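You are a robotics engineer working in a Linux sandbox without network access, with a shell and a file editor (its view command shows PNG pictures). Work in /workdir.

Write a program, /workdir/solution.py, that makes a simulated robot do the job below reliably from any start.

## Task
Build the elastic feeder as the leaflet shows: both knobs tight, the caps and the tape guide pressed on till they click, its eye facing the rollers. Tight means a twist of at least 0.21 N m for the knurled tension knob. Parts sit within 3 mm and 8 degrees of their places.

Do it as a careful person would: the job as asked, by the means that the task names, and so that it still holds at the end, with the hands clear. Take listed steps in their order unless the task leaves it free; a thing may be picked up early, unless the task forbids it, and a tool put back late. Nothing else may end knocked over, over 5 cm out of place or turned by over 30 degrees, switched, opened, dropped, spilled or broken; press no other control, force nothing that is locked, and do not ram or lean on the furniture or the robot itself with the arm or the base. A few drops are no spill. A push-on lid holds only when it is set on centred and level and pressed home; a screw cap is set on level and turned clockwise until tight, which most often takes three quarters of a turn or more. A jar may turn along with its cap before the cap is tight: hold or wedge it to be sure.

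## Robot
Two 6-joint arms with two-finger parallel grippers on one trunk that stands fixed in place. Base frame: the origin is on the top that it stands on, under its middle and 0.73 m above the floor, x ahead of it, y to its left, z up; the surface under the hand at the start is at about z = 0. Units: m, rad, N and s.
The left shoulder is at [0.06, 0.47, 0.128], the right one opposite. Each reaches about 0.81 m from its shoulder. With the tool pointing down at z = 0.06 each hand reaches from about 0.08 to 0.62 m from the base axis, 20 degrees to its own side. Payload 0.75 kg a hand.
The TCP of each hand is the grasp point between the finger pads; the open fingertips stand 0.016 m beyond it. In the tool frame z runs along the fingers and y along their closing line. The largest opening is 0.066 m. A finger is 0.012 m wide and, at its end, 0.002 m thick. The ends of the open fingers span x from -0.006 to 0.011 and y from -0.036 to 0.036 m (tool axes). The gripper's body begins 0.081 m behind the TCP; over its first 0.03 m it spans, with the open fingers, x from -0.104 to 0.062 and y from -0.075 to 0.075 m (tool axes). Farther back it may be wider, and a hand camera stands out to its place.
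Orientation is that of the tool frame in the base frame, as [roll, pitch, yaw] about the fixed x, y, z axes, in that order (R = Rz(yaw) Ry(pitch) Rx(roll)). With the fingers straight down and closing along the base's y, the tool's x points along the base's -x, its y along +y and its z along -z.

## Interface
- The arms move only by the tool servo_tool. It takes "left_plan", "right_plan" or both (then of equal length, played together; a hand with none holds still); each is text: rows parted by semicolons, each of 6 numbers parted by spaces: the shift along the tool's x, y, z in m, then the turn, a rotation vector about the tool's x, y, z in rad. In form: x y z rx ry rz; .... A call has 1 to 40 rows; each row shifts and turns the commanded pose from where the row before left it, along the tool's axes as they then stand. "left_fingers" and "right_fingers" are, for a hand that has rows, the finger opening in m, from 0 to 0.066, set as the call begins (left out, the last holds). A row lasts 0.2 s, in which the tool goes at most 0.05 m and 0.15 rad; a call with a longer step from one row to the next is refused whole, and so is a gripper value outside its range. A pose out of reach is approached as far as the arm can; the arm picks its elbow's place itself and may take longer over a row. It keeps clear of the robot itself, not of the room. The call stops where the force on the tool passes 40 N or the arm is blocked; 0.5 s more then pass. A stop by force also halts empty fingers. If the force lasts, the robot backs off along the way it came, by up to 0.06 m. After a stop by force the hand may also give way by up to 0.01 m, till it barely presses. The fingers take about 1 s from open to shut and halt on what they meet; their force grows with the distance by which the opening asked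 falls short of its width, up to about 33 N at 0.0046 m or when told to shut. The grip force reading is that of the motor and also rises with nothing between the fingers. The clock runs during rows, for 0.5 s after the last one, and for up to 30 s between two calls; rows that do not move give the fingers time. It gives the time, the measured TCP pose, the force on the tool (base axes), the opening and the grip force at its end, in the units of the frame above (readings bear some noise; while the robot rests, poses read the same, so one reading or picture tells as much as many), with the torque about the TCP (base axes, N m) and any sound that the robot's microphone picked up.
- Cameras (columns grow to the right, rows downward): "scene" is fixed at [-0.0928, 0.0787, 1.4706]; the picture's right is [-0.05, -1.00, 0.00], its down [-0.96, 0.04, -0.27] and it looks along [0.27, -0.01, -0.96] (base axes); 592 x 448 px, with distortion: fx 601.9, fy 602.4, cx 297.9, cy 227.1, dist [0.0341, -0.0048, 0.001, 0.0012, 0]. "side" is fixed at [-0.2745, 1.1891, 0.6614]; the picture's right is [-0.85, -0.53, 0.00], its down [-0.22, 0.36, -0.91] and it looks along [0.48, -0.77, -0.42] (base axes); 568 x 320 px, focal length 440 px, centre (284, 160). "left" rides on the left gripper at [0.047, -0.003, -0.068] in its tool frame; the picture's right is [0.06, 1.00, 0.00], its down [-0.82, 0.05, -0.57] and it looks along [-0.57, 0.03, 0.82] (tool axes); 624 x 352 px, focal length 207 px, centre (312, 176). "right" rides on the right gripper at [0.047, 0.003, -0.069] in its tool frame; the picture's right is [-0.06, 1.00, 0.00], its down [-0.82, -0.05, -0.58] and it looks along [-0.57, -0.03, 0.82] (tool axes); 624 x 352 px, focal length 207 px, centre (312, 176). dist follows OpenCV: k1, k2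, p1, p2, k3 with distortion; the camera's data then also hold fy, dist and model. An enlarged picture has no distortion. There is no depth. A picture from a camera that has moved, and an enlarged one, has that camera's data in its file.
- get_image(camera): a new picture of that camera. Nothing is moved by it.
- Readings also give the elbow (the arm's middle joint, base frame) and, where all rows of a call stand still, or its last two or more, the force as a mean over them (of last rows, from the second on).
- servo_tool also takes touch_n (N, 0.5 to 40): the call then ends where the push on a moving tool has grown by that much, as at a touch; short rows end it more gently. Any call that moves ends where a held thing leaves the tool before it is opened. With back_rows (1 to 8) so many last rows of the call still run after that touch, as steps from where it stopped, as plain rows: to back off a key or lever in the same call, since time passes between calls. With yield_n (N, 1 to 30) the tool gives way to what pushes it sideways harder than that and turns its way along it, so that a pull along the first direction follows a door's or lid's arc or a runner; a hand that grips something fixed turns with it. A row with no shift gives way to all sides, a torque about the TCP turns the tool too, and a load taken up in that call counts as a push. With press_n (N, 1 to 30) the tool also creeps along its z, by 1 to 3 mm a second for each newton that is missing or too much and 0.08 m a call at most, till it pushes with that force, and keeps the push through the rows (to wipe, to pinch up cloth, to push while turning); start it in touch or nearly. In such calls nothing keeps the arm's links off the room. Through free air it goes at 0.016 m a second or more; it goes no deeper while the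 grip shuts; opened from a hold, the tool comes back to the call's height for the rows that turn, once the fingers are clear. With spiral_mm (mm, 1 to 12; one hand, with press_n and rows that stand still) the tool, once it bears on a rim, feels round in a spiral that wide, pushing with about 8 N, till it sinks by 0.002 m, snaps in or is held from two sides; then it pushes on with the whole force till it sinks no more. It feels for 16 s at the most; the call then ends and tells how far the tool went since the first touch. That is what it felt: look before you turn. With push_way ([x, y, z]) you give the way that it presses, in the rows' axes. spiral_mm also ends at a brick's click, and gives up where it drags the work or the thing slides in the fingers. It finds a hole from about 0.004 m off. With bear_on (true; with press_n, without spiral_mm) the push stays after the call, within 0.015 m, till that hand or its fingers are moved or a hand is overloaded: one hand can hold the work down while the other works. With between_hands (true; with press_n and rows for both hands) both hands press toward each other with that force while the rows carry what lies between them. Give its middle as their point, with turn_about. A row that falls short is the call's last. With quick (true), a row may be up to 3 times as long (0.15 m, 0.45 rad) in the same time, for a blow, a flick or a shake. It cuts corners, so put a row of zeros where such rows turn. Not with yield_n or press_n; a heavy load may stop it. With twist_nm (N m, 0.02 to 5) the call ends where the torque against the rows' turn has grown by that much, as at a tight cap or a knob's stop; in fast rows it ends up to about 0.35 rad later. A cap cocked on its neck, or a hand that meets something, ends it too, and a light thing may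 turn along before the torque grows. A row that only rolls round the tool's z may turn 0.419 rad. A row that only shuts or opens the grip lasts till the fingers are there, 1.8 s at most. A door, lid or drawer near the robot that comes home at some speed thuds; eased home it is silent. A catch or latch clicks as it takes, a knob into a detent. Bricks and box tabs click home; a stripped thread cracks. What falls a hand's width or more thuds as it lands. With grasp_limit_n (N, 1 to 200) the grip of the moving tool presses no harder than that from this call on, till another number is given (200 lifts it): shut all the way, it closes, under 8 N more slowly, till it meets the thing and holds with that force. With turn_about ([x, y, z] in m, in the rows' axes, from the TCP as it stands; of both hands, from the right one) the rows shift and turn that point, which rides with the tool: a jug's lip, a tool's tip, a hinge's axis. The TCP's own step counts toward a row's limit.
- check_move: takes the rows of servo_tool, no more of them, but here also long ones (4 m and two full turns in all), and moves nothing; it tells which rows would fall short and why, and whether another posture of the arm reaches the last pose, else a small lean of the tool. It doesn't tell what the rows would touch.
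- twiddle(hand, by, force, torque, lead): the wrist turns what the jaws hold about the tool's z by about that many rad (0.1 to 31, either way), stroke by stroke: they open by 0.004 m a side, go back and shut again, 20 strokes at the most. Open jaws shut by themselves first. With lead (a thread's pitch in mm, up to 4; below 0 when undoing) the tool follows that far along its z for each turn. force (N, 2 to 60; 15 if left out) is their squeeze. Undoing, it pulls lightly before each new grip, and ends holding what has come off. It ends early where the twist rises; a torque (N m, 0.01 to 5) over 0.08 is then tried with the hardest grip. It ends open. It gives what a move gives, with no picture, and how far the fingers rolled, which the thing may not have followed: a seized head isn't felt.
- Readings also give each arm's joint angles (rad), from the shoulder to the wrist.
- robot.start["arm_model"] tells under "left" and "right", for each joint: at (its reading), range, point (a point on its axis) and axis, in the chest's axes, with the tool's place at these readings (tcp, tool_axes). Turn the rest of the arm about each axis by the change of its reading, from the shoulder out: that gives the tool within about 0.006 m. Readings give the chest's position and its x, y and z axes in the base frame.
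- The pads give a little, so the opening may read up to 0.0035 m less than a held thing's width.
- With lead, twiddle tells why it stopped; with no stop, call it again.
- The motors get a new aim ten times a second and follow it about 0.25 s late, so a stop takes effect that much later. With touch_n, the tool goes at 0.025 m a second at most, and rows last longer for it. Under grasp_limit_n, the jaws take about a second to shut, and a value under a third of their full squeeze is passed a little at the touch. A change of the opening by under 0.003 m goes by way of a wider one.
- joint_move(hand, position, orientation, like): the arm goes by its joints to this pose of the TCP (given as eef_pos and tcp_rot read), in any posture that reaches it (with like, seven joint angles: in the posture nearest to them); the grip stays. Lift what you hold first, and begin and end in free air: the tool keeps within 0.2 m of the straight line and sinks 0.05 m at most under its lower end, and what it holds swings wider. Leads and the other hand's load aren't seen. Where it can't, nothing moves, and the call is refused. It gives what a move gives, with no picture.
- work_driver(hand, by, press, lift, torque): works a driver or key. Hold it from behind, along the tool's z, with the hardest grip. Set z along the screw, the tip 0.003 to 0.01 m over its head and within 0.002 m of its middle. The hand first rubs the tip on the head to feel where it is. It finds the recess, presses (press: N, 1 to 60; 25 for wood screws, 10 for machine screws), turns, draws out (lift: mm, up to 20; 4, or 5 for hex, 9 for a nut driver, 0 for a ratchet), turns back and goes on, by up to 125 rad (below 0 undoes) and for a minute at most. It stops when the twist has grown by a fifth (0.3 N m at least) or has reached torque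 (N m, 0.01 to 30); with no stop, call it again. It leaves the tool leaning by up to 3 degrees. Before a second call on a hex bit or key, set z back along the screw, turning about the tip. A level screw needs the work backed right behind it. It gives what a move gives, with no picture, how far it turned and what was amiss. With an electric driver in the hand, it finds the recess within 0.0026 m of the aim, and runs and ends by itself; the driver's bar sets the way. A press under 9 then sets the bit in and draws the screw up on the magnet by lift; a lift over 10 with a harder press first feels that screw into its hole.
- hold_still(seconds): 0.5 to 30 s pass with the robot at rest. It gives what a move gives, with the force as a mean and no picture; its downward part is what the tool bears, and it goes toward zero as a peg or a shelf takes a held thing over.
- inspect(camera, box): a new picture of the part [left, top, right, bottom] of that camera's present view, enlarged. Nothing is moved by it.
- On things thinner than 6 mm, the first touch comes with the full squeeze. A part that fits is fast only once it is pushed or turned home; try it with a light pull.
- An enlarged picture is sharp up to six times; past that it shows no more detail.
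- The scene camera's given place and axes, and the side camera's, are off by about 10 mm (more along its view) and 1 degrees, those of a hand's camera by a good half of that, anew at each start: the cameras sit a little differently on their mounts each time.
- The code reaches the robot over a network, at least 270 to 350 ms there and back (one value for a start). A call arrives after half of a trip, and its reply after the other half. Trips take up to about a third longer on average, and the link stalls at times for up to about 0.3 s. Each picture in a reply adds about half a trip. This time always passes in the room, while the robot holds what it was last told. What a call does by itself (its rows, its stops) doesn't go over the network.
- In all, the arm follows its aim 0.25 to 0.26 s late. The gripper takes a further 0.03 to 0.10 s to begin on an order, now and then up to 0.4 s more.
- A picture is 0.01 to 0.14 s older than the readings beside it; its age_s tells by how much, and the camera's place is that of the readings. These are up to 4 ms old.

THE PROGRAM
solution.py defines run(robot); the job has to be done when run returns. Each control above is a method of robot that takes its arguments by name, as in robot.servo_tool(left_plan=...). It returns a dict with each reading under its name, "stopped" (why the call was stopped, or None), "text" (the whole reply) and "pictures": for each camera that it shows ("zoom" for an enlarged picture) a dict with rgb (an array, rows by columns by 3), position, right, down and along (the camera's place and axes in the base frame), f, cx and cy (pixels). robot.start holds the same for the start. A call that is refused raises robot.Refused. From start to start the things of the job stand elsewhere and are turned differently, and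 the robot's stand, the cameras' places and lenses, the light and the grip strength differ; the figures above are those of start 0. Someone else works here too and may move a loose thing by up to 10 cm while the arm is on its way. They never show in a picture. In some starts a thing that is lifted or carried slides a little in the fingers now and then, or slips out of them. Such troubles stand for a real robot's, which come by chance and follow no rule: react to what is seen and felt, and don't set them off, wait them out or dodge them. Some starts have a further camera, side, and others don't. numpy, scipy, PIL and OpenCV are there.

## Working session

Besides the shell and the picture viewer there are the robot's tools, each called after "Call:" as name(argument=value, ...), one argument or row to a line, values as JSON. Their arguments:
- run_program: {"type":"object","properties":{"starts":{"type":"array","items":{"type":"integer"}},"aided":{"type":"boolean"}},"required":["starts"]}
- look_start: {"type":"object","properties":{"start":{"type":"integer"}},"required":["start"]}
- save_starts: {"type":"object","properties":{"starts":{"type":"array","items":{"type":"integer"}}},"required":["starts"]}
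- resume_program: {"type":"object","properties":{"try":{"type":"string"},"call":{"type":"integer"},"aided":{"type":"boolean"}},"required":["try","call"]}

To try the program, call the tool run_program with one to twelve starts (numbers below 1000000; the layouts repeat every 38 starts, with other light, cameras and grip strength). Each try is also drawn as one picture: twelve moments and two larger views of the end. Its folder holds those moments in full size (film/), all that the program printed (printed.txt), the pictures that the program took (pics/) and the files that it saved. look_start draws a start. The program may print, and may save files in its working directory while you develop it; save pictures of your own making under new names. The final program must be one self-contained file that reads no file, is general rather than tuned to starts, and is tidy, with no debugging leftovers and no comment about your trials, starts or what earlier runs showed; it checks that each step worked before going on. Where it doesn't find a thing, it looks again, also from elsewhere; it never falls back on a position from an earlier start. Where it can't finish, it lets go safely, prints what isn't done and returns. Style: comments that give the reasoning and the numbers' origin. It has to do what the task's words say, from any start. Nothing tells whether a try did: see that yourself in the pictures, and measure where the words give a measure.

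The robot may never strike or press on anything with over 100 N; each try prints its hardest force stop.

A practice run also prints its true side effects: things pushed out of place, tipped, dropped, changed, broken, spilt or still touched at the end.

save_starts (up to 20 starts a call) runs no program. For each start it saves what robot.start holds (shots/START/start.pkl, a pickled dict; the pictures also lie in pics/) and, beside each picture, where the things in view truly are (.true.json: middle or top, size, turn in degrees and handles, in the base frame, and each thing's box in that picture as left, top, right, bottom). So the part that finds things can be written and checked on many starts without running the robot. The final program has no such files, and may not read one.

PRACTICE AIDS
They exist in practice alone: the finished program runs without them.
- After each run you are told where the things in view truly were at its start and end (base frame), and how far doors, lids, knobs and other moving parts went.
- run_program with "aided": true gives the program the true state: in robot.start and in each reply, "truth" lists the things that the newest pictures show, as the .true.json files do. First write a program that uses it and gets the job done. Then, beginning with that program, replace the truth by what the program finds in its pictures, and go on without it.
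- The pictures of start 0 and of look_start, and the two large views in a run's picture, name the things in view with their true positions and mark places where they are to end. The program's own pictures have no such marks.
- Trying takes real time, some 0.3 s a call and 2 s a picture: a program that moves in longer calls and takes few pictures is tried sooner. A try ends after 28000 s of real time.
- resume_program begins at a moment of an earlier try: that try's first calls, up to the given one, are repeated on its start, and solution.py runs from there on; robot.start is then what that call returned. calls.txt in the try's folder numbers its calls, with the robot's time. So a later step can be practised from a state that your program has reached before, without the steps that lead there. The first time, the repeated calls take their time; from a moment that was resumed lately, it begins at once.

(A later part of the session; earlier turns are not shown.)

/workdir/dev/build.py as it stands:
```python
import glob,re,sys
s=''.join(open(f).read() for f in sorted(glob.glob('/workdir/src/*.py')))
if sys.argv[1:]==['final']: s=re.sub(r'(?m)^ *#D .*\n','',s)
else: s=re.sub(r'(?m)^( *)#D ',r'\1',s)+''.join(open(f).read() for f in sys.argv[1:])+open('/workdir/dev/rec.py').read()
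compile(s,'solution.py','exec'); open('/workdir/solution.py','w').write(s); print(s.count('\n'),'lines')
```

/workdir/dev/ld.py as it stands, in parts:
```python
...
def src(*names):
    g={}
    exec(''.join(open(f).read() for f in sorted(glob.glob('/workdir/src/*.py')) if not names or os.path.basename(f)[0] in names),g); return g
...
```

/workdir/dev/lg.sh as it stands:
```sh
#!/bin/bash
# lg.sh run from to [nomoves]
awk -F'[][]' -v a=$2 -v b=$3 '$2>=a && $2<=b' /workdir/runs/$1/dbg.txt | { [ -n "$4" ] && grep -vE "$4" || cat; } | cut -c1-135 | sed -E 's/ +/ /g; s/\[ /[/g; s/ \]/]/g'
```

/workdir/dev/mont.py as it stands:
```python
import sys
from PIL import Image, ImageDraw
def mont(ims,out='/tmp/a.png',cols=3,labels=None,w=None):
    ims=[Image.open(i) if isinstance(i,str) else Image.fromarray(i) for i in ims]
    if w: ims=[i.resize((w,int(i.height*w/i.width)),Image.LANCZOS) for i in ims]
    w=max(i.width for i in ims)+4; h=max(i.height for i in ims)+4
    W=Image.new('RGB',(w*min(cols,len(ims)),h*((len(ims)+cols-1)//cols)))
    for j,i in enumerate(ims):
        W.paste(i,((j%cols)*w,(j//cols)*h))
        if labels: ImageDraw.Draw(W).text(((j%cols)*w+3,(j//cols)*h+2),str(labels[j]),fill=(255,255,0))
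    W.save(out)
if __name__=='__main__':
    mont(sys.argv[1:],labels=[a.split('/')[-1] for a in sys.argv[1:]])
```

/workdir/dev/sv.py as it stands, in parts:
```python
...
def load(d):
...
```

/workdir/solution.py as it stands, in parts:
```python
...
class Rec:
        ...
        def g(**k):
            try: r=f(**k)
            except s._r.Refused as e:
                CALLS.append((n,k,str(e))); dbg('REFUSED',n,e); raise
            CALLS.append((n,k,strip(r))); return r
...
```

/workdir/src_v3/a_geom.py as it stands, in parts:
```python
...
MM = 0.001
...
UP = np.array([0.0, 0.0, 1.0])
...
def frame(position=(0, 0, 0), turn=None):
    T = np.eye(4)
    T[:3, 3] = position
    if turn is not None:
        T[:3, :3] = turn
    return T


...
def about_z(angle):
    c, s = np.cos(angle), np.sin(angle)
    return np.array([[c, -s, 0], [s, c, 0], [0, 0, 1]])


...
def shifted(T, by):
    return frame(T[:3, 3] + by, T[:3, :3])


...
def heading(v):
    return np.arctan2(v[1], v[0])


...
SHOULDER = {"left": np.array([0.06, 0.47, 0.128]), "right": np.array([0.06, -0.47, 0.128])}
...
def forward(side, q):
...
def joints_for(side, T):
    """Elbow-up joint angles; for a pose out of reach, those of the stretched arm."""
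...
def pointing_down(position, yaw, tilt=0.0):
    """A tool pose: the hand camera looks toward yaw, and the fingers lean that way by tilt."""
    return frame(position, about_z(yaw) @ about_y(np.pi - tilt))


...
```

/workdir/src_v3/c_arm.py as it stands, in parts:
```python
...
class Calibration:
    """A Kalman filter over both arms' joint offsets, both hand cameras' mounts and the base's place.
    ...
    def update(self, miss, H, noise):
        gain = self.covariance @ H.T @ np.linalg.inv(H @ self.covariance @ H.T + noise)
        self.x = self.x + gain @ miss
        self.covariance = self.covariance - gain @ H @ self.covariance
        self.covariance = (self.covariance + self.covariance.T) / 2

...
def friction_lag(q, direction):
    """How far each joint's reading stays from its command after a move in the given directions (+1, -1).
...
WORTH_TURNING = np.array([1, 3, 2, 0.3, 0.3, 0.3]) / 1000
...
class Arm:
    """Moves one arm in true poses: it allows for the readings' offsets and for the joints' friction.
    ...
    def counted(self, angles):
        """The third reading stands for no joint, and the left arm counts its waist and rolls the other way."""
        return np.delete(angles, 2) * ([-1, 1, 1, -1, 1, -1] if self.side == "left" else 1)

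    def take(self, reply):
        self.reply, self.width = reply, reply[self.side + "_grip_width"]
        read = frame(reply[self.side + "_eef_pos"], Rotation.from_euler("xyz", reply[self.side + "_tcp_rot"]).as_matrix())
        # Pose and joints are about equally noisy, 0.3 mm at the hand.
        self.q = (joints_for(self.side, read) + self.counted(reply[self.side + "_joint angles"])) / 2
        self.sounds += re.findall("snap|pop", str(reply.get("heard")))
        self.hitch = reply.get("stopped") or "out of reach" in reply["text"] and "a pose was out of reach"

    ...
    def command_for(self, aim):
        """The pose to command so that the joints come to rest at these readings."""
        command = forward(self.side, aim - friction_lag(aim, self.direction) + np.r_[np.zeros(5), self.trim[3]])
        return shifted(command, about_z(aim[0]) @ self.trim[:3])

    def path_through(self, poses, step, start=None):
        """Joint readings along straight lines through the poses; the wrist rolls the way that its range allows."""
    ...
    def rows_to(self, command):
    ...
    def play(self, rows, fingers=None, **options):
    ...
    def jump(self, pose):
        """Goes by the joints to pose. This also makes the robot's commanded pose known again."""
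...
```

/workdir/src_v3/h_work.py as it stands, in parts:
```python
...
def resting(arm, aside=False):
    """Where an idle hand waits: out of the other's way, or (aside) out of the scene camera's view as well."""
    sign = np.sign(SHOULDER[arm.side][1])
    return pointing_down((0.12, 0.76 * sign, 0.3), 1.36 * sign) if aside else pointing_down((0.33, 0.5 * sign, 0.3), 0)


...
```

```bash
cd /workdir/dev; cat > d14.py <<'E'
from ld import *
globals().update(src('a','b','c'))
def show(d,a,b):
    L=pickle.load(open('/workdir/runs/%s/log.pkl'%d,'rb')); K=L['keep']
    for n,s,aim,q,trim,dr in K['moves']:
        if a<=n<=b:
            cmd=forward(s,aim-friction_lag(aim,dr)+np.r_[np.zeros(5),trim[3]]); cq=joints_for(s,shifted(cmd,about_z(aim[0])@trim[:3]))
            p=[K['pics'][m][2] for m in (n+1,n+2) if m in K['pics']]
            print(n,'q-aim',((q-aim)*1e3).round().astype(int),'q-cmd',((q-cq)*1e3).round().astype(int),''.join('+' if x>0 else '-' for x in dr),'pic-q',((p[-1]-q)*1e3).round().astype(int) if p else '', 't',(trim[:3]*1e3).round(1))
    print(aim, friction_lag(aim,-np.ones(6)))
show(sys.argv[1],int(sys.argv[2]),int(sys.argv[3]))
E
python d14.py 017_start2 572 617; python d14.py 017_start17 442 484
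```

```text
572 q-aim [ -1   0  22   0  -9 -16] q-cmd [ 1 43 28 -4 -7  6] +-++-- pic-q [ 0  0 -1  0 -6  1] t [ 1.6 -2.2 -2.2]
575 q-aim [  1   1 -19  -6  20   7] q-cmd [ 1 38 18 -7 -1 12] +-++-- pic-q [-1  2 -4  1  0 -1] t [ 2.1 -1.2  3.9]
578 q-aim [ 1 -2 12 -7 -4 -4] q-cmd [  0  37  32  -5 -11   4] +-+--- pic-q [ 0  3 -7 -1  1  1] t [ 2.  -0.7  0.3]
581 q-aim [  8   0 -28  -9  23  16] q-cmd [ 4 35  9 -8  4 13] +-++-- pic-q [-1  2 -4  0 -1 -1] t [2.5 0.8 3.1]
584 q-aim [-2  2 12 -3 -6 -2] q-cmd [-1 46 11 -3  3  6] +-+--- pic-q [-1  1 -3  0  0  1] t [ 1.5 -1.6 -3.6]
587 q-aim [ 5  2 -1 -7  3  5] q-cmd [ 2 41 22 -4 -6  7] +-+--- pic-q [-1  0 -1  0 -2  0] t [2.  0.6 0.9]
590 q-aim [  5   1 -16  -4  16   8] q-cmd [ 4 38 15 -4  1  8] +-++-- pic-q [ 0  2 -6 -1  0  1] t [ 2.2 -0.4  2.3]
593 q-aim [ 0  2 13  0 -7 -1] q-cmd [  2  42  27  -4 -11   5] +-++-- pic-q [ 1  2 -3 -1 -1  1] t [ 1.9 -2.6 -0.8]
596 q-aim [ -1   2 -20  -9  17   8] q-cmd [ 1 38 15 -7 -3 11] +-+--- pic-q [ 0  2 -4  0  0  0] t [ 2.1 -2.3  3.5]
599 q-aim [ 4  6  2 -9  1  5] q-cmd [ 3 50 11 -7  0 10] +-+--- pic-q [-1  3 -6  0  1  1] t [ 1.1 -0.4 -0.4]
602 q-aim [  4   4 -10 -13  12  15] q-cmd [  3  46  15 -10  -3  17] +-+--- pic-q [-1  1 -3  0  0  0] t [ 1.1 -0.7  3.5]
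605 q-aim [  4 -10   0  -2   6   2] q-cmd [ 3 33 24 -3 -9  4] +-++-- pic-q [-1  1 -4  1  0  0] t [ 1.1 -0.7  3.7]
608 q-aim [  5 -13  12  -6  -5   6] q-cmd [  4  28  53  -3 -26   0] +---++ pic-q [ -1   2 -10  -1   3   3] t [ 1.1 -0.7  3.7]
611 q-aim [  4  -2 -12  -6  15   9] q-cmd [ 3 39 15 -7 -1 11] +-++-- pic-q [-1  1 -3  0 -1  0] t [ 1.1 -0.7  3.7]
614 q-aim [ 3 -1  7 -4  0  3] q-cmd [ 3 41 23 -7 -6  9] +-++-- pic-q [-1  2 -5  1  1  0] t [ 1.6 -1.3  0.2]
617 q-aim [  3 -13   4  -8   0   6] q-cmd [  3  28  27 -10 -11  11] +-++-- pic-q [-1  2 -3  1 -1  0] t [ 1.6 -1.3  2.1]
[-1.3455 -0.182   1.5336 -0.0512  1.7952 -0.0194] [0.0024 0.0313 0.0123 0.002  0.002  0.0037]
442 q-aim [  4  13 -21  -1  15   6] q-cmd [ 2 10  9 -3 -5  2] ++++-+ pic-q [-3  2 -3  1  1 -1] t [ 1.3 -0.   4.7]
445 q-aim [  0  13 -14  -1  16  -1] q-cmd [-1 15  8 -3 -2  0] ++++-+ pic-q [-1  0  1  1 -1  0] t [ 0.3 -1.   5.1]
448 q-aim [ -1  15 -20  -2  21   0] q-cmd [-3 13 17  0 -7  0] +++--+ pic-q [-1  1 -1  0  0 -1] t [ 1.1 -0.3  7.3]
451 q-aim [  4  13 -33  -4  29  -3] q-cmd [-1  8 15 -2 -6 -5] +++--+ pic-q [-2  1 -3  1  2 -1] t [1.5 1.1 8.7]
454 q-aim [  4  15 -25  -2  25   5] q-cmd [ 0 12 12 -4 -2 -2] ++++-+ pic-q [0 0 0 1 0 4] t [1.3 0.8 6.6]
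457 q-aim [  0   2 -16  -1  21  -3] q-cmd [ -1  40  29  -3 -10  -3] +-++-+ pic-q [-1 -1  0  1  1 -1] t [ 1.6 -0.6  7.2]
460 q-aim [  2   2 -19  -3  13   4] q-cmd [  0  35  26  -2 -13   1] +-+--+ pic-q [-1 -1  4  0 -2  0] t [ 2.8 -0.   4.4]
463 q-aim [  2   3 -15  -3  11  -6] q-cmd [-1 41 10 -1  0 -6] +-+--+ pic-q [-2  0 -1  1  0 -1] t [2.2 0.3 0.9]
466 q-aim [  6  -1  18  -4 -15  10] q-cmd [  2  -4  29  -2 -15   4] +++--+ pic-q [-2  2 -2  1  1 -1] t [ 1.5  0.7 -1.1]
469 q-aim [-1  9 -9 -3  6 -4] q-cmd [ -2   3  21  -1 -11  -4] +++--+ pic-q [-2  2 -3  1  2 -2] t [ 2.1 -0.9  3. ]
472 q-aim [ 3 10 -8 -2  8  7] q-cmd [ -1   7  23   0 -12   1] +++--+ pic-q [-1  1 -3  0  2 -1] t [1.4 0.9 4.8]
475 q-aim [  4   6 -22  -2  21   0] q-cmd [ 0 45 21 -4 -9 -2] +-++-+ pic-q [-2 -1  0  2  1 -1] t [1.4 0.5 7.1]
478 q-aim [  4  13 -16   0  13  -1] q-cmd [ 2  9 13 -2 -6 -4] ++++-+ pic-q [-1  1 -3  0  2 -1] t [ 1.5 -0.4  4.3]
481 q-aim [ 0  1 -2 -3 10  4] q-cmd [  1  42  33  -5 -14   0] +-++-+ pic-q [-2  1 -2  1  1 -1] t [ 1.1 -1.7  5.9]
484 q-aim [  4  -2 -19  -6  18   1] q-cmd [  3  31  30  -4 -13  -1] +-+--+ pic-q  t [ 2.6 -0.7  5.9]
[-1.3466 -0.188   1.5364 -0.0318  1.7719  0.0501] [0.0024 0.0311 0.0123 0.002  0.002  0.0037]
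```

```bash
cd /workdir/dev; cat e9.py | head -70; python - <<'E'
from ld import *
L=pickle.load(open('/workdir/runs/017_start2/log.pkl','rb'))
for c in L['calls']:
    if c[0]=='joint_move': print(c[1], c[2]['text'][:400] if isinstance(c[2],dict) else c[2]); break
ts=[(i,c[2]['time']-L['calls'][i-1][2].get('time',np.nan)) for i,c in enumerate(L['calls']) if c[0]=='joint_move' and i and isinstance(c[2],dict)]
print(ts)
E
```

```text
def run(robot):
    cal=Calibration(); arm=Arm(robot,'right',cal); left=Arm(robot,'left',cal); left.jump(resting(left))
    R=[]; KEEP['R']=R; rnd=np.random.default_rng(1)
    def J(r): return np.delete(r['right_joint angles'],2)
    def to(path,tag,rest=0):
        rows=[]
        for q in path: rows+=arm.rows_to(forward('right',q))
        r=arm.play(rows+[np.zeros(6)]*rest); R.append((tag,q.copy(),J(r),arm.q.copy(),r['time']))
    for name,P in (('A',pointing_down((0.33,-0.05,0.17),1.0)),('B',pointing_down((0.33,0.1,0.17),2.2,0.3))):
        arm.jump(P); q0=arm.readings_at(P); up=arm.readings_at(shifted(P,UP*0.001))-q0; side=np.array([.008,0,0,.015,0,.015])
        for tag,far,n in (('v',up*10,3),('s',up*10+side,3),('f',up*10+side,1),('w',up*14+2*side,3)):
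            for k in range(12):
                q=q0+rnd.normal(size=6)*0.003
                to([q+far,q+far]+[q+far*(1-(i+1)/n) for i in range(n)],name+tag)
                if k%2: to([q-up*3*(i+1) for i in range(4)],name+tag+'d')
{'hand': 'left', 'position': [0.32437265077030014, 0.5004090347366547, 0.30786083865686453], 'orientation': [3.136557714365263, 0.026852651756611667, 3.140698660448473], 'like': [-0.11065722117389573, -0.26570197066849777, 0.0, 1.6130697388668633, 1.3868688523067426e-17, 1.7942248853914275, -0.11065722117389575]} time: 3.3
left_eef_pos: [0.3304, 0.4995, 0.3011]
left_tcp_rot: [3.138, 0.004, 3.142]
left_force: [2.7, -0.1, 1.3]
left_torque: [-0.01, -0.04, 0.03]
left_grip_width: 0.0659
left_finger_force: 0.1
left_joint angles: [-0.106, -0.264, 0.0, 1.607, -0.003, 1.796, -0.108]
left_elbow: [0.0399, 0.4666, 0.4321]
right_eef_pos: [0.3301, -0.1265, 0.2559]
right_tcp_rot: [-3.133, -0.009, -3.138]
right_force: [-1
[(2, nan), (3, 2.2), (1236, 1.199999999999818), (1358, 1.099999999999909), (1378, 1.099999999999909)]
```

```bash
cd /workdir; cat > dev/e10.py <<'E'

def run(robot):
    cal=Calibration(); arm=Arm(robot,'left',cal); other=Arm(robot,'right',cal); other.jump(resting(other)); arm.jump(resting(arm))
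    R=[]; KEEP['R']=R; rnd=np.random.default_rng(1)
    def rows_for(path,wiggle=0):
        rows=[]
        for i,arm.aim in enumerate(path):
            onward=(arm.aim-arm.farthest)*arm.direction
            arm.farthest=np.where((onward>0)|(onward<-WORTH_TURNING),arm.aim,arm.farthest)
            arm.direction=np.where(onward<-WORTH_TURNING,-arm.direction,arm.direction)
            c=arm.command_for(arm.aim)
            rows+=arm.rows_to(c@frame(turn=about_z(wiggle*((len(path)-1-i)%2))))
        return rows
    def jm(pose):
        rows_for(arm.path_through([pose],0.003)); c=arm.command; q=joints_for('left',c)
        arm.take(robot.joint_move(hand='left',position=c[:3,3].tolist(),orientation=Rotation.from_matrix(c[:3,:3]).as_euler('xyz').tolist(),like=np.insert(arm.counted(np.insert(q,2,0)),2,0).tolist()))
    def note(tag): R.append((tag,arm.aim.copy(),arm.q.copy(),joints_for('left',arm.command),arm.direction.copy(),arm.reply['time']))
    def at(r,a,z,tilt=0): return pointing_down((0.06+r*np.cos(a),0.47+r*np.sin(a),z),a+0.5 if tilt==0 else a,tilt)
    for name,P in (('A',at(0.54,-1.2,0.15)),('B',at(0.61,-1.2,0.15,0.24)),('C',at(0.33,0.2,0.15)),('D',at(0.45,0.3,0.1))):
        arm.jump(shifted(P,UP*0.08)); S=about_z(heading(P[:3,3]-SHOULDER['left']))
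        for tag,up,side,step,w in (('a',9,4,3.4,0),('b',9,4,3.4,0.03),('c',12,6,0,0),('d',18,8,2,0),('e',18,8,3.4,0.03)):
            for k in range(10):
                T=shifted(P,rnd.normal(size=3)*1.5*MM); above=shifted(T,S@[0,-side*MM,up*MM]); low=shifted(T,-UP*0.012)
                if tag=='c':
                    try: jm(above); jm(T); note(name+tag); jm(low); note(name+tag+'d')
                    except robot.Refused: break
                    continue
                rows=rows_for(arm.path_through([above,above],0.03)); path=arm.path_through([T],step*MM)
                arm.play(rows+rows_for(path+path[-1:]*(4 if w else 1),w)); note(name+tag)
                path=arm.path_through([low],min(step,3)*MM); arm.play(rows_for(path+path[-1:]*(4 if w else 1),w)); note(name+tag+'d')
        arm.jump(shifted(P,UP*0.08))
E
python dev/build.py dev/e10.py
```

```text
2089 lines
```

Call:
run_program(
  starts=[2],
  aided=true,
)

```text
start 2: the program ran to its end; ended at 1110 s after 452 calls; force stops 0; side effects: none; picture: runs/018_start2/film.png
truly, at the start (base frame, m): feeder base middle [0.239, -0.016, 0.052], turned 108.0 degrees; brake pad middle [0.388, 0.155, 0.004], turned 170.0 degrees; spool plate middle [0.348, 0.457, 0.005], turned 101.0 degrees; black elastic spool middle [0.192, 0.188, 0.026], turned -98.0 degrees; spool collar middle [0.261, 0.249, 0.006], turned -49.0 degrees; brake pad middle [0.423, 0.038, 0.004], turned 130.0 degrees; spool plate middle [0.406, 0.264, 0.005], turned 140.0 degrees; white elastic spool middle [0.576, 0.331, 0.026], turned 86.0 degrees; spool collar middle [0.399, 0.365, 0.006], turned 77.0 degrees; small roller middle [0.39, -0.31, 0.015], turned -4.0 degrees; large roller middle [0.409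, -0.093, 0.015], turned -168.0 degrees; small roller middle [0.5, -0.381, 0.015], turned 38.0 degrees; roller bridge middle [0.32, -0.416, 0.005], turned 2.0 degrees; knurled tension knob middle [0.576, -0.279, 0.008], turned 142.0 degrees; knurled tension knob middle [0.144, -0.261, 0.008], turned 126.0 degrees; pin cap middle [0.301, -0.195, 0.009], turned 107.0 degrees
truly, at the end (base frame, m): feeder base middle [0.239, -0.016, 0.052], turned 108.0 degrees; brake pad middle [0.388, 0.155, 0.004], turned 170.0 degrees; spool plate middle [0.348, 0.457, 0.005], turned 101.0 degrees; black elastic spool middle [0.192, 0.188, 0.026], turned -98.0 degrees; spool collar middle [0.261, 0.249, 0.006], turned -49.0 degrees; brake pad middle [0.423, 0.038, 0.004], turned 130.0 degrees; spool plate middle [0.406, 0.264, 0.005], turned 140.0 degrees; white elastic spool middle [0.576, 0.331, 0.026], turned 86.0 degrees; spool collar middle [0.399, 0.365, 0.006], turned 77.0 degrees; small roller middle [0.39, -0.31, 0.015], turned -4.0 degrees; large roller middle [0.409, -0.093, 0.015], turned -168.0 degrees; small roller middle [0.5, -0.381, 0.015], turned 38.0 degrees; roller bridge middle [0.32, -0.416, 0.005], turned 2.0 degrees; knurled tension knob middle [0.576, -0.279, 0.008], turned 142.0 degrees; knurled tension knob middle [0.144, -0.261, 0.008], turned 126.0 degrees; pin cap middle [0.301, -0.195, 0.009], turned 107.0 degrees
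```

```bash
cd /workdir/dev; cp solution_017.py ../solution.py; cat > d15.py <<'E'
from ld import *
globals().update(src('a','b','c'))
L=pickle.load(open('/workdir/runs/%s/log.pkl'%sys.argv[1],'rb')); R=L['keep']['R']
def err(r): 
    a,b=forward('left',r[1]),forward('left',r[2]); return about_z(-r[1][0])@(b-a)[:3,3]*1e3
tags=list(dict.fromkeys(r[0] for r in R))
for t in tags:
    if len(t)==2:
        I=[i for i,r in enumerate(R) if r[0]==t]; E=np.array([err(R[i]) for i in I])[1:]; D=np.array([err(R[i+1])-err(R[i]) for i in I])[1:]
        Q=np.array([R[i][2]-R[i][3] for i in I])[1:]*1e3; Q2=np.array([R[i+1][2]-R[i+1][3] for i in I])[1:]*1e3
        f=lambda x:' '.join('%4.1f'%v for v in x); g=lambda x:' '.join('%3.0f'%v for v in x)
        print(t,'land',f(E.mean(0)),'sd',f(E.std(0)),'| down',f(D.mean(0)),'sd',f(D.std(0)),'| q-c',g(Q.mean(0)[:5]),'sd',g(Q.std(0)[:5]),'|',g(Q2.mean(0)[:5]),'sd',g(Q2.std(0)[:5]),''.join('+' if x>0 else '-' for x in R[I[-1]][4]))
E
python d15.py 018_start2; grep REFUSED ../runs/018_start2/dbg.txt | head -3
```

```text
Aa land -0.6 -0.7 -0.1 sd  0.5  0.3  0.5 | down  0.3  0.5  0.0 sd  0.5  0.4  0.7 | q-c  -3  49   3   0   3 sd   1   2   5   0   2 |  -2  50   0  -0   3 sd   1   1   4   1   3 +-+--+
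Ab land -0.3 -0.9 -0.4 sd  0.3  0.3  1.5 | down -0.2  0.3 -0.0 sd  0.6  0.4  1.3 | q-c  -4  51  -0   1   4 sd   1   3   7   1   5 |  -3  48   5   0   1 sd   1   3   6   1   4 +-+--+
Ac land -0.0 -0.3 -1.1 sd  0.3  0.3  0.4 | down -0.0  0.1  0.7 sd  0.3  0.2  0.8 | q-c  -2  55  -5  -0   7 sd   1   2   3   0   3 |  -2  53  -4  -0   6 sd   0   2   3   1   2 +-+--+
Ad land  1.0 -0.0 -0.6 sd  0.7  0.4  1.0 | down  0.2  0.2  0.6 sd  0.6  0.2  1.2 | q-c  -1  61 -18  -3  13 sd   1   5  10   2   6 |  -0  60 -19  -3  13 sd   1   5  10   2   6 +-+--+
Ae land  1.1 -0.0 -0.7 sd  0.5  0.2  0.5 | down -0.1  0.3  0.6 sd  0.7  0.3  0.8 | q-c   0  63 -20  -5  14 sd   0   4   8   1   5 |   0  59 -16  -5  12 sd   1   1   4   1   4 +-+--+
Ba land -1.1  0.2 -1.2 sd  0.5  0.5  0.9 | down  0.2  0.5  0.3 sd  0.6  0.7  1.5 | q-c  -2  50   6   2   4 sd   1   7  14   2   9 |  -1  55  -4   2  10 sd   1   6  10   2   7 +-+--+
Bb land -1.1  1.5  8.8 sd  0.9  0.9  6.5 | down -0.8  0.4 -5.9 sd  0.9  0.4  5.1 | q-c   1  35  12   1   3 sd   1   7  18   1  11 |   1  40  14   1   1 sd   1   6   8   1   5 +----+
Bc land -1.2 -0.5 -2.3 sd  0.4  0.3  1.2 | down  0.9  0.3  0.2 sd  0.4  0.4  1.2 | q-c  -3  55   3   2   8 sd   1   7  16   1   9 |  -2  61 -11   2  12 sd   1   4   8   1   6 +-+--+
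Bd land -0.4  3.0 -0.6 sd  0.8  1.6  2.8 | down  0.1  0.3 -1.8 sd  1.0  0.4  2.7 | q-c   3  58  -7  -1  11 sd   2   5  13   1   7 |   4  64 -17  -1  16 sd   2   4   7   1   4 +-+--+
Be land -1.2  4.8  2.0 sd  0.5  0.4  2.2 | down -0.2  0.3 -2.1 sd  0.6  0.3  2.7 | q-c   6  60 -22   0  23 sd   1   6  15   1   9 |   7  60 -16  -0  21 sd   1   4   9   1   6 +-+--+
Ca land  0.0 -0.8  1.9 sd  0.6  0.5  0.8 | down -0.0  0.4  0.4 sd  0.4  0.4  1.0 | q-c  -4   2  -3   1   6 sd   2   3   4   1   4 |  -3   1  -4   0   7 sd   1   2   3   1   3 +++--+
Cb land -0.0 -0.6  1.0 sd  0.5  0.3  0.7 | down  0.1  0.0 -0.5 sd  0.5  0.3  0.9 | q-c  -3   4  -2  -0   5 sd   1   1   2   2   2 |  -3   4  -1  -0   3 sd   1   1   2   1   2 +++--+
Cc land -0.1 -0.6  2.8 sd  0.2  0.3  0.3 | down  0.4  0.4 -0.2 sd  0.2  0.2  0.3 | q-c  -3  -0  -4   0   7 sd   1   1   2   1   2 |  -2   1  -5   0   7 sd   1   1   1   1   2 +++--+
Cd land  1.3 -0.8  2.3 sd  0.4  0.6  0.3 | down  0.1  0.6  0.2 sd  0.5  0.4  0.6 | q-c  -3   6  -9  -1   8 sd   3   2   2   2   2 |  -2   5  -9  -0   8 sd   1   2   2   1   1 +++--+
Ce land  1.3 -0.7  0.2 sd  0.7  0.2  0.8 | down  0.4  0.2  0.5 sd  1.0  0.3  1.0 | q-c  -2   9  -6  -3   4 sd   0   1   3   2   2 |  -1   9  -7  -3   4 sd   1   1   2   2   1 +++--+
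Da land  0.3  0.2  1.0 sd  0.7  0.5  1.0 | down -0.3  0.6  0.5 sd  0.9  0.6  1.0 | q-c  -3   4  -2   1   3 sd   1   2   4   1   3 |  -2   3  -2   0   5 sd   1   3   3   1   3 ++++-+
Db land -0.0  1.4 -0.4 sd  0.4  0.4  0.5 | down  0.2  0.5 -0.3 sd  0.5  0.3  0.7 | q-c  -0   6   0   1   2 sd   1   1   2   1   2 |   1   8  -2   1   3 sd   1   1   2   1   2 ++++-+
Dc land  0.2 -0.1  2.0 sd  0.2  0.3  0.3 | down -0.2  0.4 -0.2 sd  0.3  0.2  0.5 | q-c  -4   2  -2   1   5 sd   1   1   2   0   1 |  -3   2  -2   0   5 sd   1   1   1   0   2 ++++-+
Dd land  1.0  0.5  1.3 sd  0.5  0.4  0.3 | down -0.0  0.5  0.1 sd  0.6  0.4  0.6 | q-c  -2   6  -6   0   5 sd   1   2   3   1   3 |  -1   6  -6   0   6 sd   1   3   5   1   5 ++++-+
De land  1.3  2.1 -0.9 sd  0.6  0.5  0.6 | down  0.3  0.2  0.4 sd  0.5  0.4  0.9 | q-c   2  12  -8  -1   6 sd   1   1   2   1   2 |   2  11  -8  -1   5 sd   1   2   2   1   2 ++++-+
```

```bash
cd /workdir; for s in 0 1 2 3 4 17; do echo "--- $s"; awk '/turned|SETBACK the knob won.t take/{if($0~/True|SETBACK/||hot)print last, "|", $0; last="";hot=0} /stroke/{split($0,a," "); last=last" "a[6]"/"a[8]; if(a[6]>0.13)hot=1} /torque grew/{last=last" STOP";hot=1}' runs/017_start$s/dbg.txt | cut -c1-260; done; dev/lg.sh 017_start1 291 316 "base |load "
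```

```text
--- 0
 0.017/0.268 STOP 0.209/0.000 0.234/0.560 0.281/0.624 0.323/0.709 0.338/0.699 0.280/0.630 | [731] turned 38.42 True
 0.077/0.243 STOP 0.181/0.000 0.294/0.475 0.306/0.555 0.304/0.530 | [853] turned 38.27 True
--- 1
 0.052/0.217 STOP 0.142/0.000 0.184/0.514 0.256/0.580 0.314/0.533 0.370/0.723 | [793] turned 38.56 True
 0.006/0.199 0.058/0.200 STOP 0.119/0.000 0.199/0.454 0.261/0.588 0.309/0.632 0.380/0.696 | [906] turned 38.54 True
--- 2
 0.056/0.225 STOP 0.194/0.000 0.247/0.545 0.186/0.543 0.225/0.587 | [1235] SETBACK the knob won't take more twist
 0.253/0.282 0.275/0.314 0.229/0.300 | [1248] SETBACK the knob won't take more twist
 0.286/0.297 0.355/0.343 | [1261] turned 0.16 True
 0.029/0.187 0.053/0.270 STOP 0.188/0.000 0.193/0.463 0.212/0.439 0.263/0.521 0.301/0.513 | [1357] turned 38.63 False
 0.056/0.034 STOP 0.216/0.000 0.322/0.689 0.383/0.772 | [1374] turned 38.96 True
--- 3
 0.061/0.069 STOP 0.167/0.000 0.250/0.545 0.275/0.605 0.315/0.616 0.366/0.701 | [868] turned 38.54 True
 0.021/0.214 0.029/0.171 STOP 0.168/0.000 0.225/0.500 0.223/0.545 0.260/0.610 0.340/0.654 0.353/0.704 | [1083] turned 38.55 True
--- 4
 0.025/-0.005 0.040/0.056 STOP 0.155/0.000 0.205/0.486 0.253/0.437 0.365/0.611 | [787] turned 38.43 True
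 0.056/0.112 0.069/0.205 STOP 0.170/0.000 0.165/0.404 0.166/0.392 0.192/0.423 | [915] SETBACK the knob won't take more twist
 0.219/0.106 0.262/0.177 0.341/0.297 0.368/0.267 | [930] turned 0.32 True
--- 17
 0.073/0.144 STOP 0.145/0.000 0.211/0.620 0.214/0.600 0.250/0.680 0.293/0.683 0.382/0.746 | [1115] turned 38.59 True
 0.059/0.185 0.054/0.275 STOP 0.166/0.000 0.105/0.324 STOP 0.244/0.000 0.234/0.606 0.303/0.734 0.294/0.626 0.398/0.779 | [1384] turned 44.17 True
[291] offset [-0.34 -0.1] miss 0.35 over entry 8.5 [-0.1 -0.1 -0.1]
[292] . r 6 [335. 24. 87.] err [-0. -0. 0.2] F [4. 6. 1.] w 14.9 t [3. -3. -3. 2.] 
[294] offset [-0.13 0.47] miss 0.48 over entry 6.8 [0.1 0.1 0.4]
[295] . r 6 [335. 24. 79.] err [-0.3 0. 4.2] F [4. 4. 1.] w 14.9 t [3. -3. -3. 2.] 
[295] lowered cap to 54.5 short 4.2
[296] . r 2 [335. 24. 79.] err [-0.1 0.2 6.7] F [3. 2. -0.] w 14.9 t [3. -3. -3. 2.] 
[296] lowered cap to 52.0 short 6.7
[296] pressed cap height 6.7 []
[297] . r 2 [334. 24. 82.] err [-1. 0.3 3.6] F [-1. -1. -1.] w 14.9 t [3. -3. -3. 2.] 
[298] . r 5 [334. 25. 87.] err [-0.8 0.6 8.8] F [-1. -2. -1.] w 23.7 t [3. -3. -3. 2.] 
[300] on pin cap [0.2 0.1 2.] yaw -0.0 0.75
[301] . r 2 [334. 25. 107.] err [-1.2 1.4 1.1] F [-3. -6. -1.] w 23.7 t [3. -3. -3. 2.] 
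[301] SETBACK the cap on the back pin hasn't clicked
[302] . r 6 [320. 2. 132.] err [-0.9 2.3 11.4] F [1. 2. 1.] w 23.7 t [3. -3. -3. 2.] 
[303] . r 37 [330. -504. 303.] err [0.3 -3.6 3.1] F [3. -1. 2.] w 23.7 t [3. -3. -3. 2.] 
[304] . l 33 [334. 21. 103.] err [-0. -0.4 -2.9] F [1. -1. 2.] w 24.5 t [-1. -1. 0. -4.] 
[306] on pin cap [0.3 0. 2.2] yaw 0.0 0.77
[307] . l 6 [333. 22. 92.] err [-1. -0.2 -1.] F [1. -1. 2.] w 24.5 t [-1. -1. 3. -2.] 
[309] . l 6 [335. 23. 92.] err [0.5 0.9 -1.] F [-1. 1. 0.] w 24.5 t [-1. 0. 3. -1.] 
[311] . l 5 [335. 23. 77.] err [0. 1. 1.8] F [1. -1. 2.] w 24.5 t [-1. 0. 4. -1.] 
[312] . l 2 [335. 23. 75.] err [0.4 0.5 1.6] F [-0. -2. 2.] w 24.5 t [-1. 0. 4. -1.] 
[313] . l 5 [334. 23. 74.] err [-0.1 0.5 0.2] F [1. -2. 6.] w 14.8 t [-1. 0. 4. -1.] 
[314] . l 2 [334. 22. 73.] err [-0.3 -0.6 1.2] F [1. -5. 12.] w 14.8 t [-1. 0. 4. -1.] snap
[314] lowered cap to 52.0 short 1.2
[314] pressed cap height 1.2 ['snap']
[315] . l 2 [334. 23. 73.] err [-0.2 -0.3 0.2] F [2. -6. 9.] w 14.8 t [-1. 0. 4. -1.] 
[316] . l 5 [334. 22. 73.] err [-0.4 -0.8 0.6] F [-0. 0. 0.] w 23.8 t [-1. 0. 4. -1.] 
```

```bash
cd /workdir; dev/lg.sh 017_start3 90 106 "base |load "; echo; dev/lg.sh 017_start2 263 272 "base |load ";  echo; dev/lg.sh 017_start17 297 305 "base |load "; echo; grep -h "on pin" runs/017_start*/dbg.txt | sed -E 's/\[ */[/g; s/ +/ /g' | python -c "
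import sys,re,collections,numpy as np
D=collections.defaultdict(list)
for l in sys.stdin:
    m=re.match(r'\[\d+\] on pin (.*) \[(.*)\] yaw (\S+) (\S+)',l); D[m[1]].append([*map(float,m[2].split()),float(m[3]),float(m[4])])
for k,v in D.items():
    v=np.array(v); print(k,len(v),'scores',np.sort(v[:,4])[:9],'z',np.percentile(v[v[:,4]>.4,2],[0,25,50,75,100]).round(1),'xy',np.hypot(*v[:,:2].T).max().round(1),'yaw',abs(v[:,3]).max())
"; python - <<'E'
import pickle
L=pickle.load(open('/workdir/runs/017_start0/log.pkl','rb')); print([k for k in L['calls'][727][2] if 'left' in k or 'mean' in k])
E
```

```text
[90] . r 7 [351. 3. 36.] err [-0.3 0.7 3.2] F [1. 1. 1.] w 30.2 t [1. -2. 3. 10.] 
[91] . r 3 [351. 3. 24.] err [-0.3 0.8 3.] F [1. 0. 9.] w 30.2 t [1. -2. 0. 10.] 
[92] . r 2 [351. 3. 24.] err [0.1 1. 6.] F [0. 1. 14.] w 30.2 t [1. -2. 0. 10.] 
[93] . r 6 [351. 3. 24.] err [0.2 1.2 5.8] F [1. -0. 17.] w 30.2 t [1. -2. 0. 10.] 
[94] . r 2 [351. 2. 24.] err [-0.2 0.5 0.3] F [-3. -4. 3.] w 30.2 t [1. -2. 0. 10.] 
[95] . r 5 [351. 3. 24.] err [-0.5 0.7 0.3] F [-1. -1. -0.] w 48.5 t [1. -2. 0. 10.] 
[96] . r 3 [351. 4. 67.] err [0.1 2.6 1.] F [-0. 0. -1.] w 48.5 t [1. -2. 0. 10.] 
[96] == the large roller on the middle pin left cost 0.6 direct [0.35 0.001] tilt 0.00
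[97] . r 35 [330. -501. 302.] err [0.5 -1.3 1.6] F [3. -1. 2.] w 48.5 t [1. -2. 0. 10.] 
[98] . l 35 [351. -1. 81.] err [-0.1 -0.4 -7.4] F [1. -2. 2.] w 48.7 t [1. 1. -2. -4.] 
[99] gone large roller [0.35 0.001]
[99] SETBACK the large roller has gone
[100] . l 6 [351. -1. 169.] err [0.1 -0.7 -0.7] F [-1. 4. -1.] w 48.7 t [1. 1. 4. -4.] 
[101] . l 16 [297. 85. 224.] err [-0.8 -1.2 4.5] F [2. -4. 2.] w 65.9 t [1. 1. 4. -4.] 
[102] new large roller [0.296 -0.064] 0.83 []
[102] == the large roller on the middle pin left cost 1.1 direct [0.296 -0.064] tilt 0.12
[103] . l 14 [295. -66. 84.] err [-1.1 -0.3 -5.] F [1. -2. 2.] w 48.2 t [1. 1. 1. -4.] 
[105] measure large roller [0.4 -0.3] yaw 0 z -0.3 0.67
[106] . l 6 [296. -64. 55.] err [0.3 -1.5 2.3] F [-0. -0. 0.] w 48.2 t [1. 2. 5. -5.] 

[263] on pin cap [-0. -0.1 0.2] yaw 0.0 0.8
[264] . r 2 [180. 36. 93.] err [-0.6 1.9 -1.3] F [-0. 0. -0.] w 23.9 t [1. -2. -6. -2.] 
[264] DONE the cap on the back pin
[264] == the guide on the end pin right cost 2.7 direct [0.393 -0.36] tilt 0.12
[265] . r 32 [394. -361. 92.] err [0.5 0.1 0.9] F [1. 0. 2.] w 33.6 t [1. -2. -6. -2.] 
[267] measure guide [2.4 -3.] yaw 72 z 0.1 0.51
[267] SETBACK things lie otherwise than planned
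[268] . r 6 [394. -359. 168.] err [-0.2 1.6 -2.] F [1. -1. -2.] w 33.6 t [1. -2. -7. -2.] 
[268] == the guide on the end pin right cost 2.6 direct [0.401 -0.367] tilt 0.12
[269] . r 18 [404. -368. 91.] err [1.4 -1. -0.2] F [0. -1. 1.] w 33.6 t [1. -2. -7. -2.] 
[271] measure guide [0.1 -0.1] yaw 75 z -0.2 0.56
[272] . r 6 [401. -368. 67.] err [-0.8 -0.7 0.1] F [-0. -0. 2.] w 33.6 t [0. -1. -7. 0.] 

[297] on pin cap [-0. 0.2 0.3] yaw -0.0 0.81
[298] . r 2 [350. -76. 96.] err [-0.4 0.4 -3.3] F [-1. -0. -2.] w 23.6 t [-0. -1. 1. -1.] 
[298] DONE the cap on the back pin
[298] == the guide on the end pin right cost 2.1 direct [0.542 -0.318] tilt 0.00
[299] . r 26 [544. -318. 91.] err [1.2 -1.1 0.3] F [1. -0. 1.] w 33.4 t [-0. -1. 1. -1.] 
[301] measure guide [0.4 0.4] yaw 81 z -0.0 0.59
[301] SETBACK things lie otherwise than planned
[302] . r 6 [542. -318. 169.] err [-1.2 -0.7 -1.3] F [0. -0. -2.] w 33.4 t [-0. -1. 1. -1.] 
[302] == the guide on the end pin right cost 2.1 direct [0.564 -0.328] tilt 0.00
[303] . r 12 [566. -327. 89.] err [0.1 0.6 -1.6] F [2. 0. 2.] w 33.4 t [-0. -1. 1. -1.] 
[305] measure guide [0.2 -0.1] yaw 81 z -0.1 0.55

small roller 12 scores [0.46 0.58 0.6  0.61 0.63 0.63 0.64 0.64 0.64] z [-0.2  0.   0.1  0.5  1. ] xy 0.7 yaw 0.0
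large roller 6 scores [0.68 0.68 0.7  0.71 0.72 0.72] z [-0.3 -0.3 -0.2 -0.   0.1] xy 0.5 yaw 0.0
bridge 10 scores [0.28 0.33 0.41 0.45 0.8  0.81 0.82 0.84 0.85] z [-1.6 -0.2  0.2  0.8  1. ] xy 1.1 yaw 0.1
cap 16 scores [0.67 0.68 0.75 0.76 0.76 0.77 0.78 0.78 0.79] z [-0.2  0.1  0.1  0.3  2.2] xy 0.6 yaw 0.0
guide 6 scores [0.58 0.58 0.59 0.6  0.6  0.64] z [-0.4  0.1  0.3  0.3  0.4] xy 0.2 yaw 1.5
pad 12 scores [0.52 0.55 0.56 0.58 0.6  0.6  0.61 0.61 0.62] z [-0.5 -0.1  0.1  0.4  1.1] xy 1.3 yaw 0.0
plate 12 scores [0.65 0.67 0.68 0.68 0.68 0.68 0.68 0.69 0.69] z [-1.6 -0.5 -0.4 -0.3  0.1] xy 1.3 yaw 0.0
spool 12 scores [0.59 0.59 0.6  0.61 0.61 0.62 0.64 0.65 0.66] z [-0.3  0.2  0.6  0.6  1.8] xy 2.0 yaw 0.0
collar 12 scores [0.63 0.63 0.63 0.64 0.65 0.65 0.65 0.66 0.67] z [-0.8 -0.6 -0.3  0.   0.1] xy 0.9 yaw 0.0
knob 45 scores [0.28 0.29 0.3  0.31 0.31 0.35 0.43 0.43 0.45] z [-0.9 -0.2  6.8  7.1  8.1] xy 1.3 yaw 0.0
['left_eef_pos', 'left_tcp_rot', 'left_force', 'left_mean force', 'left_torque', 'left_grip_width', 'left_finger_force', 'left_joint angles', 'left_elbow', 'right_mean force', "left joints allow a turn about the tool's z of"]
```

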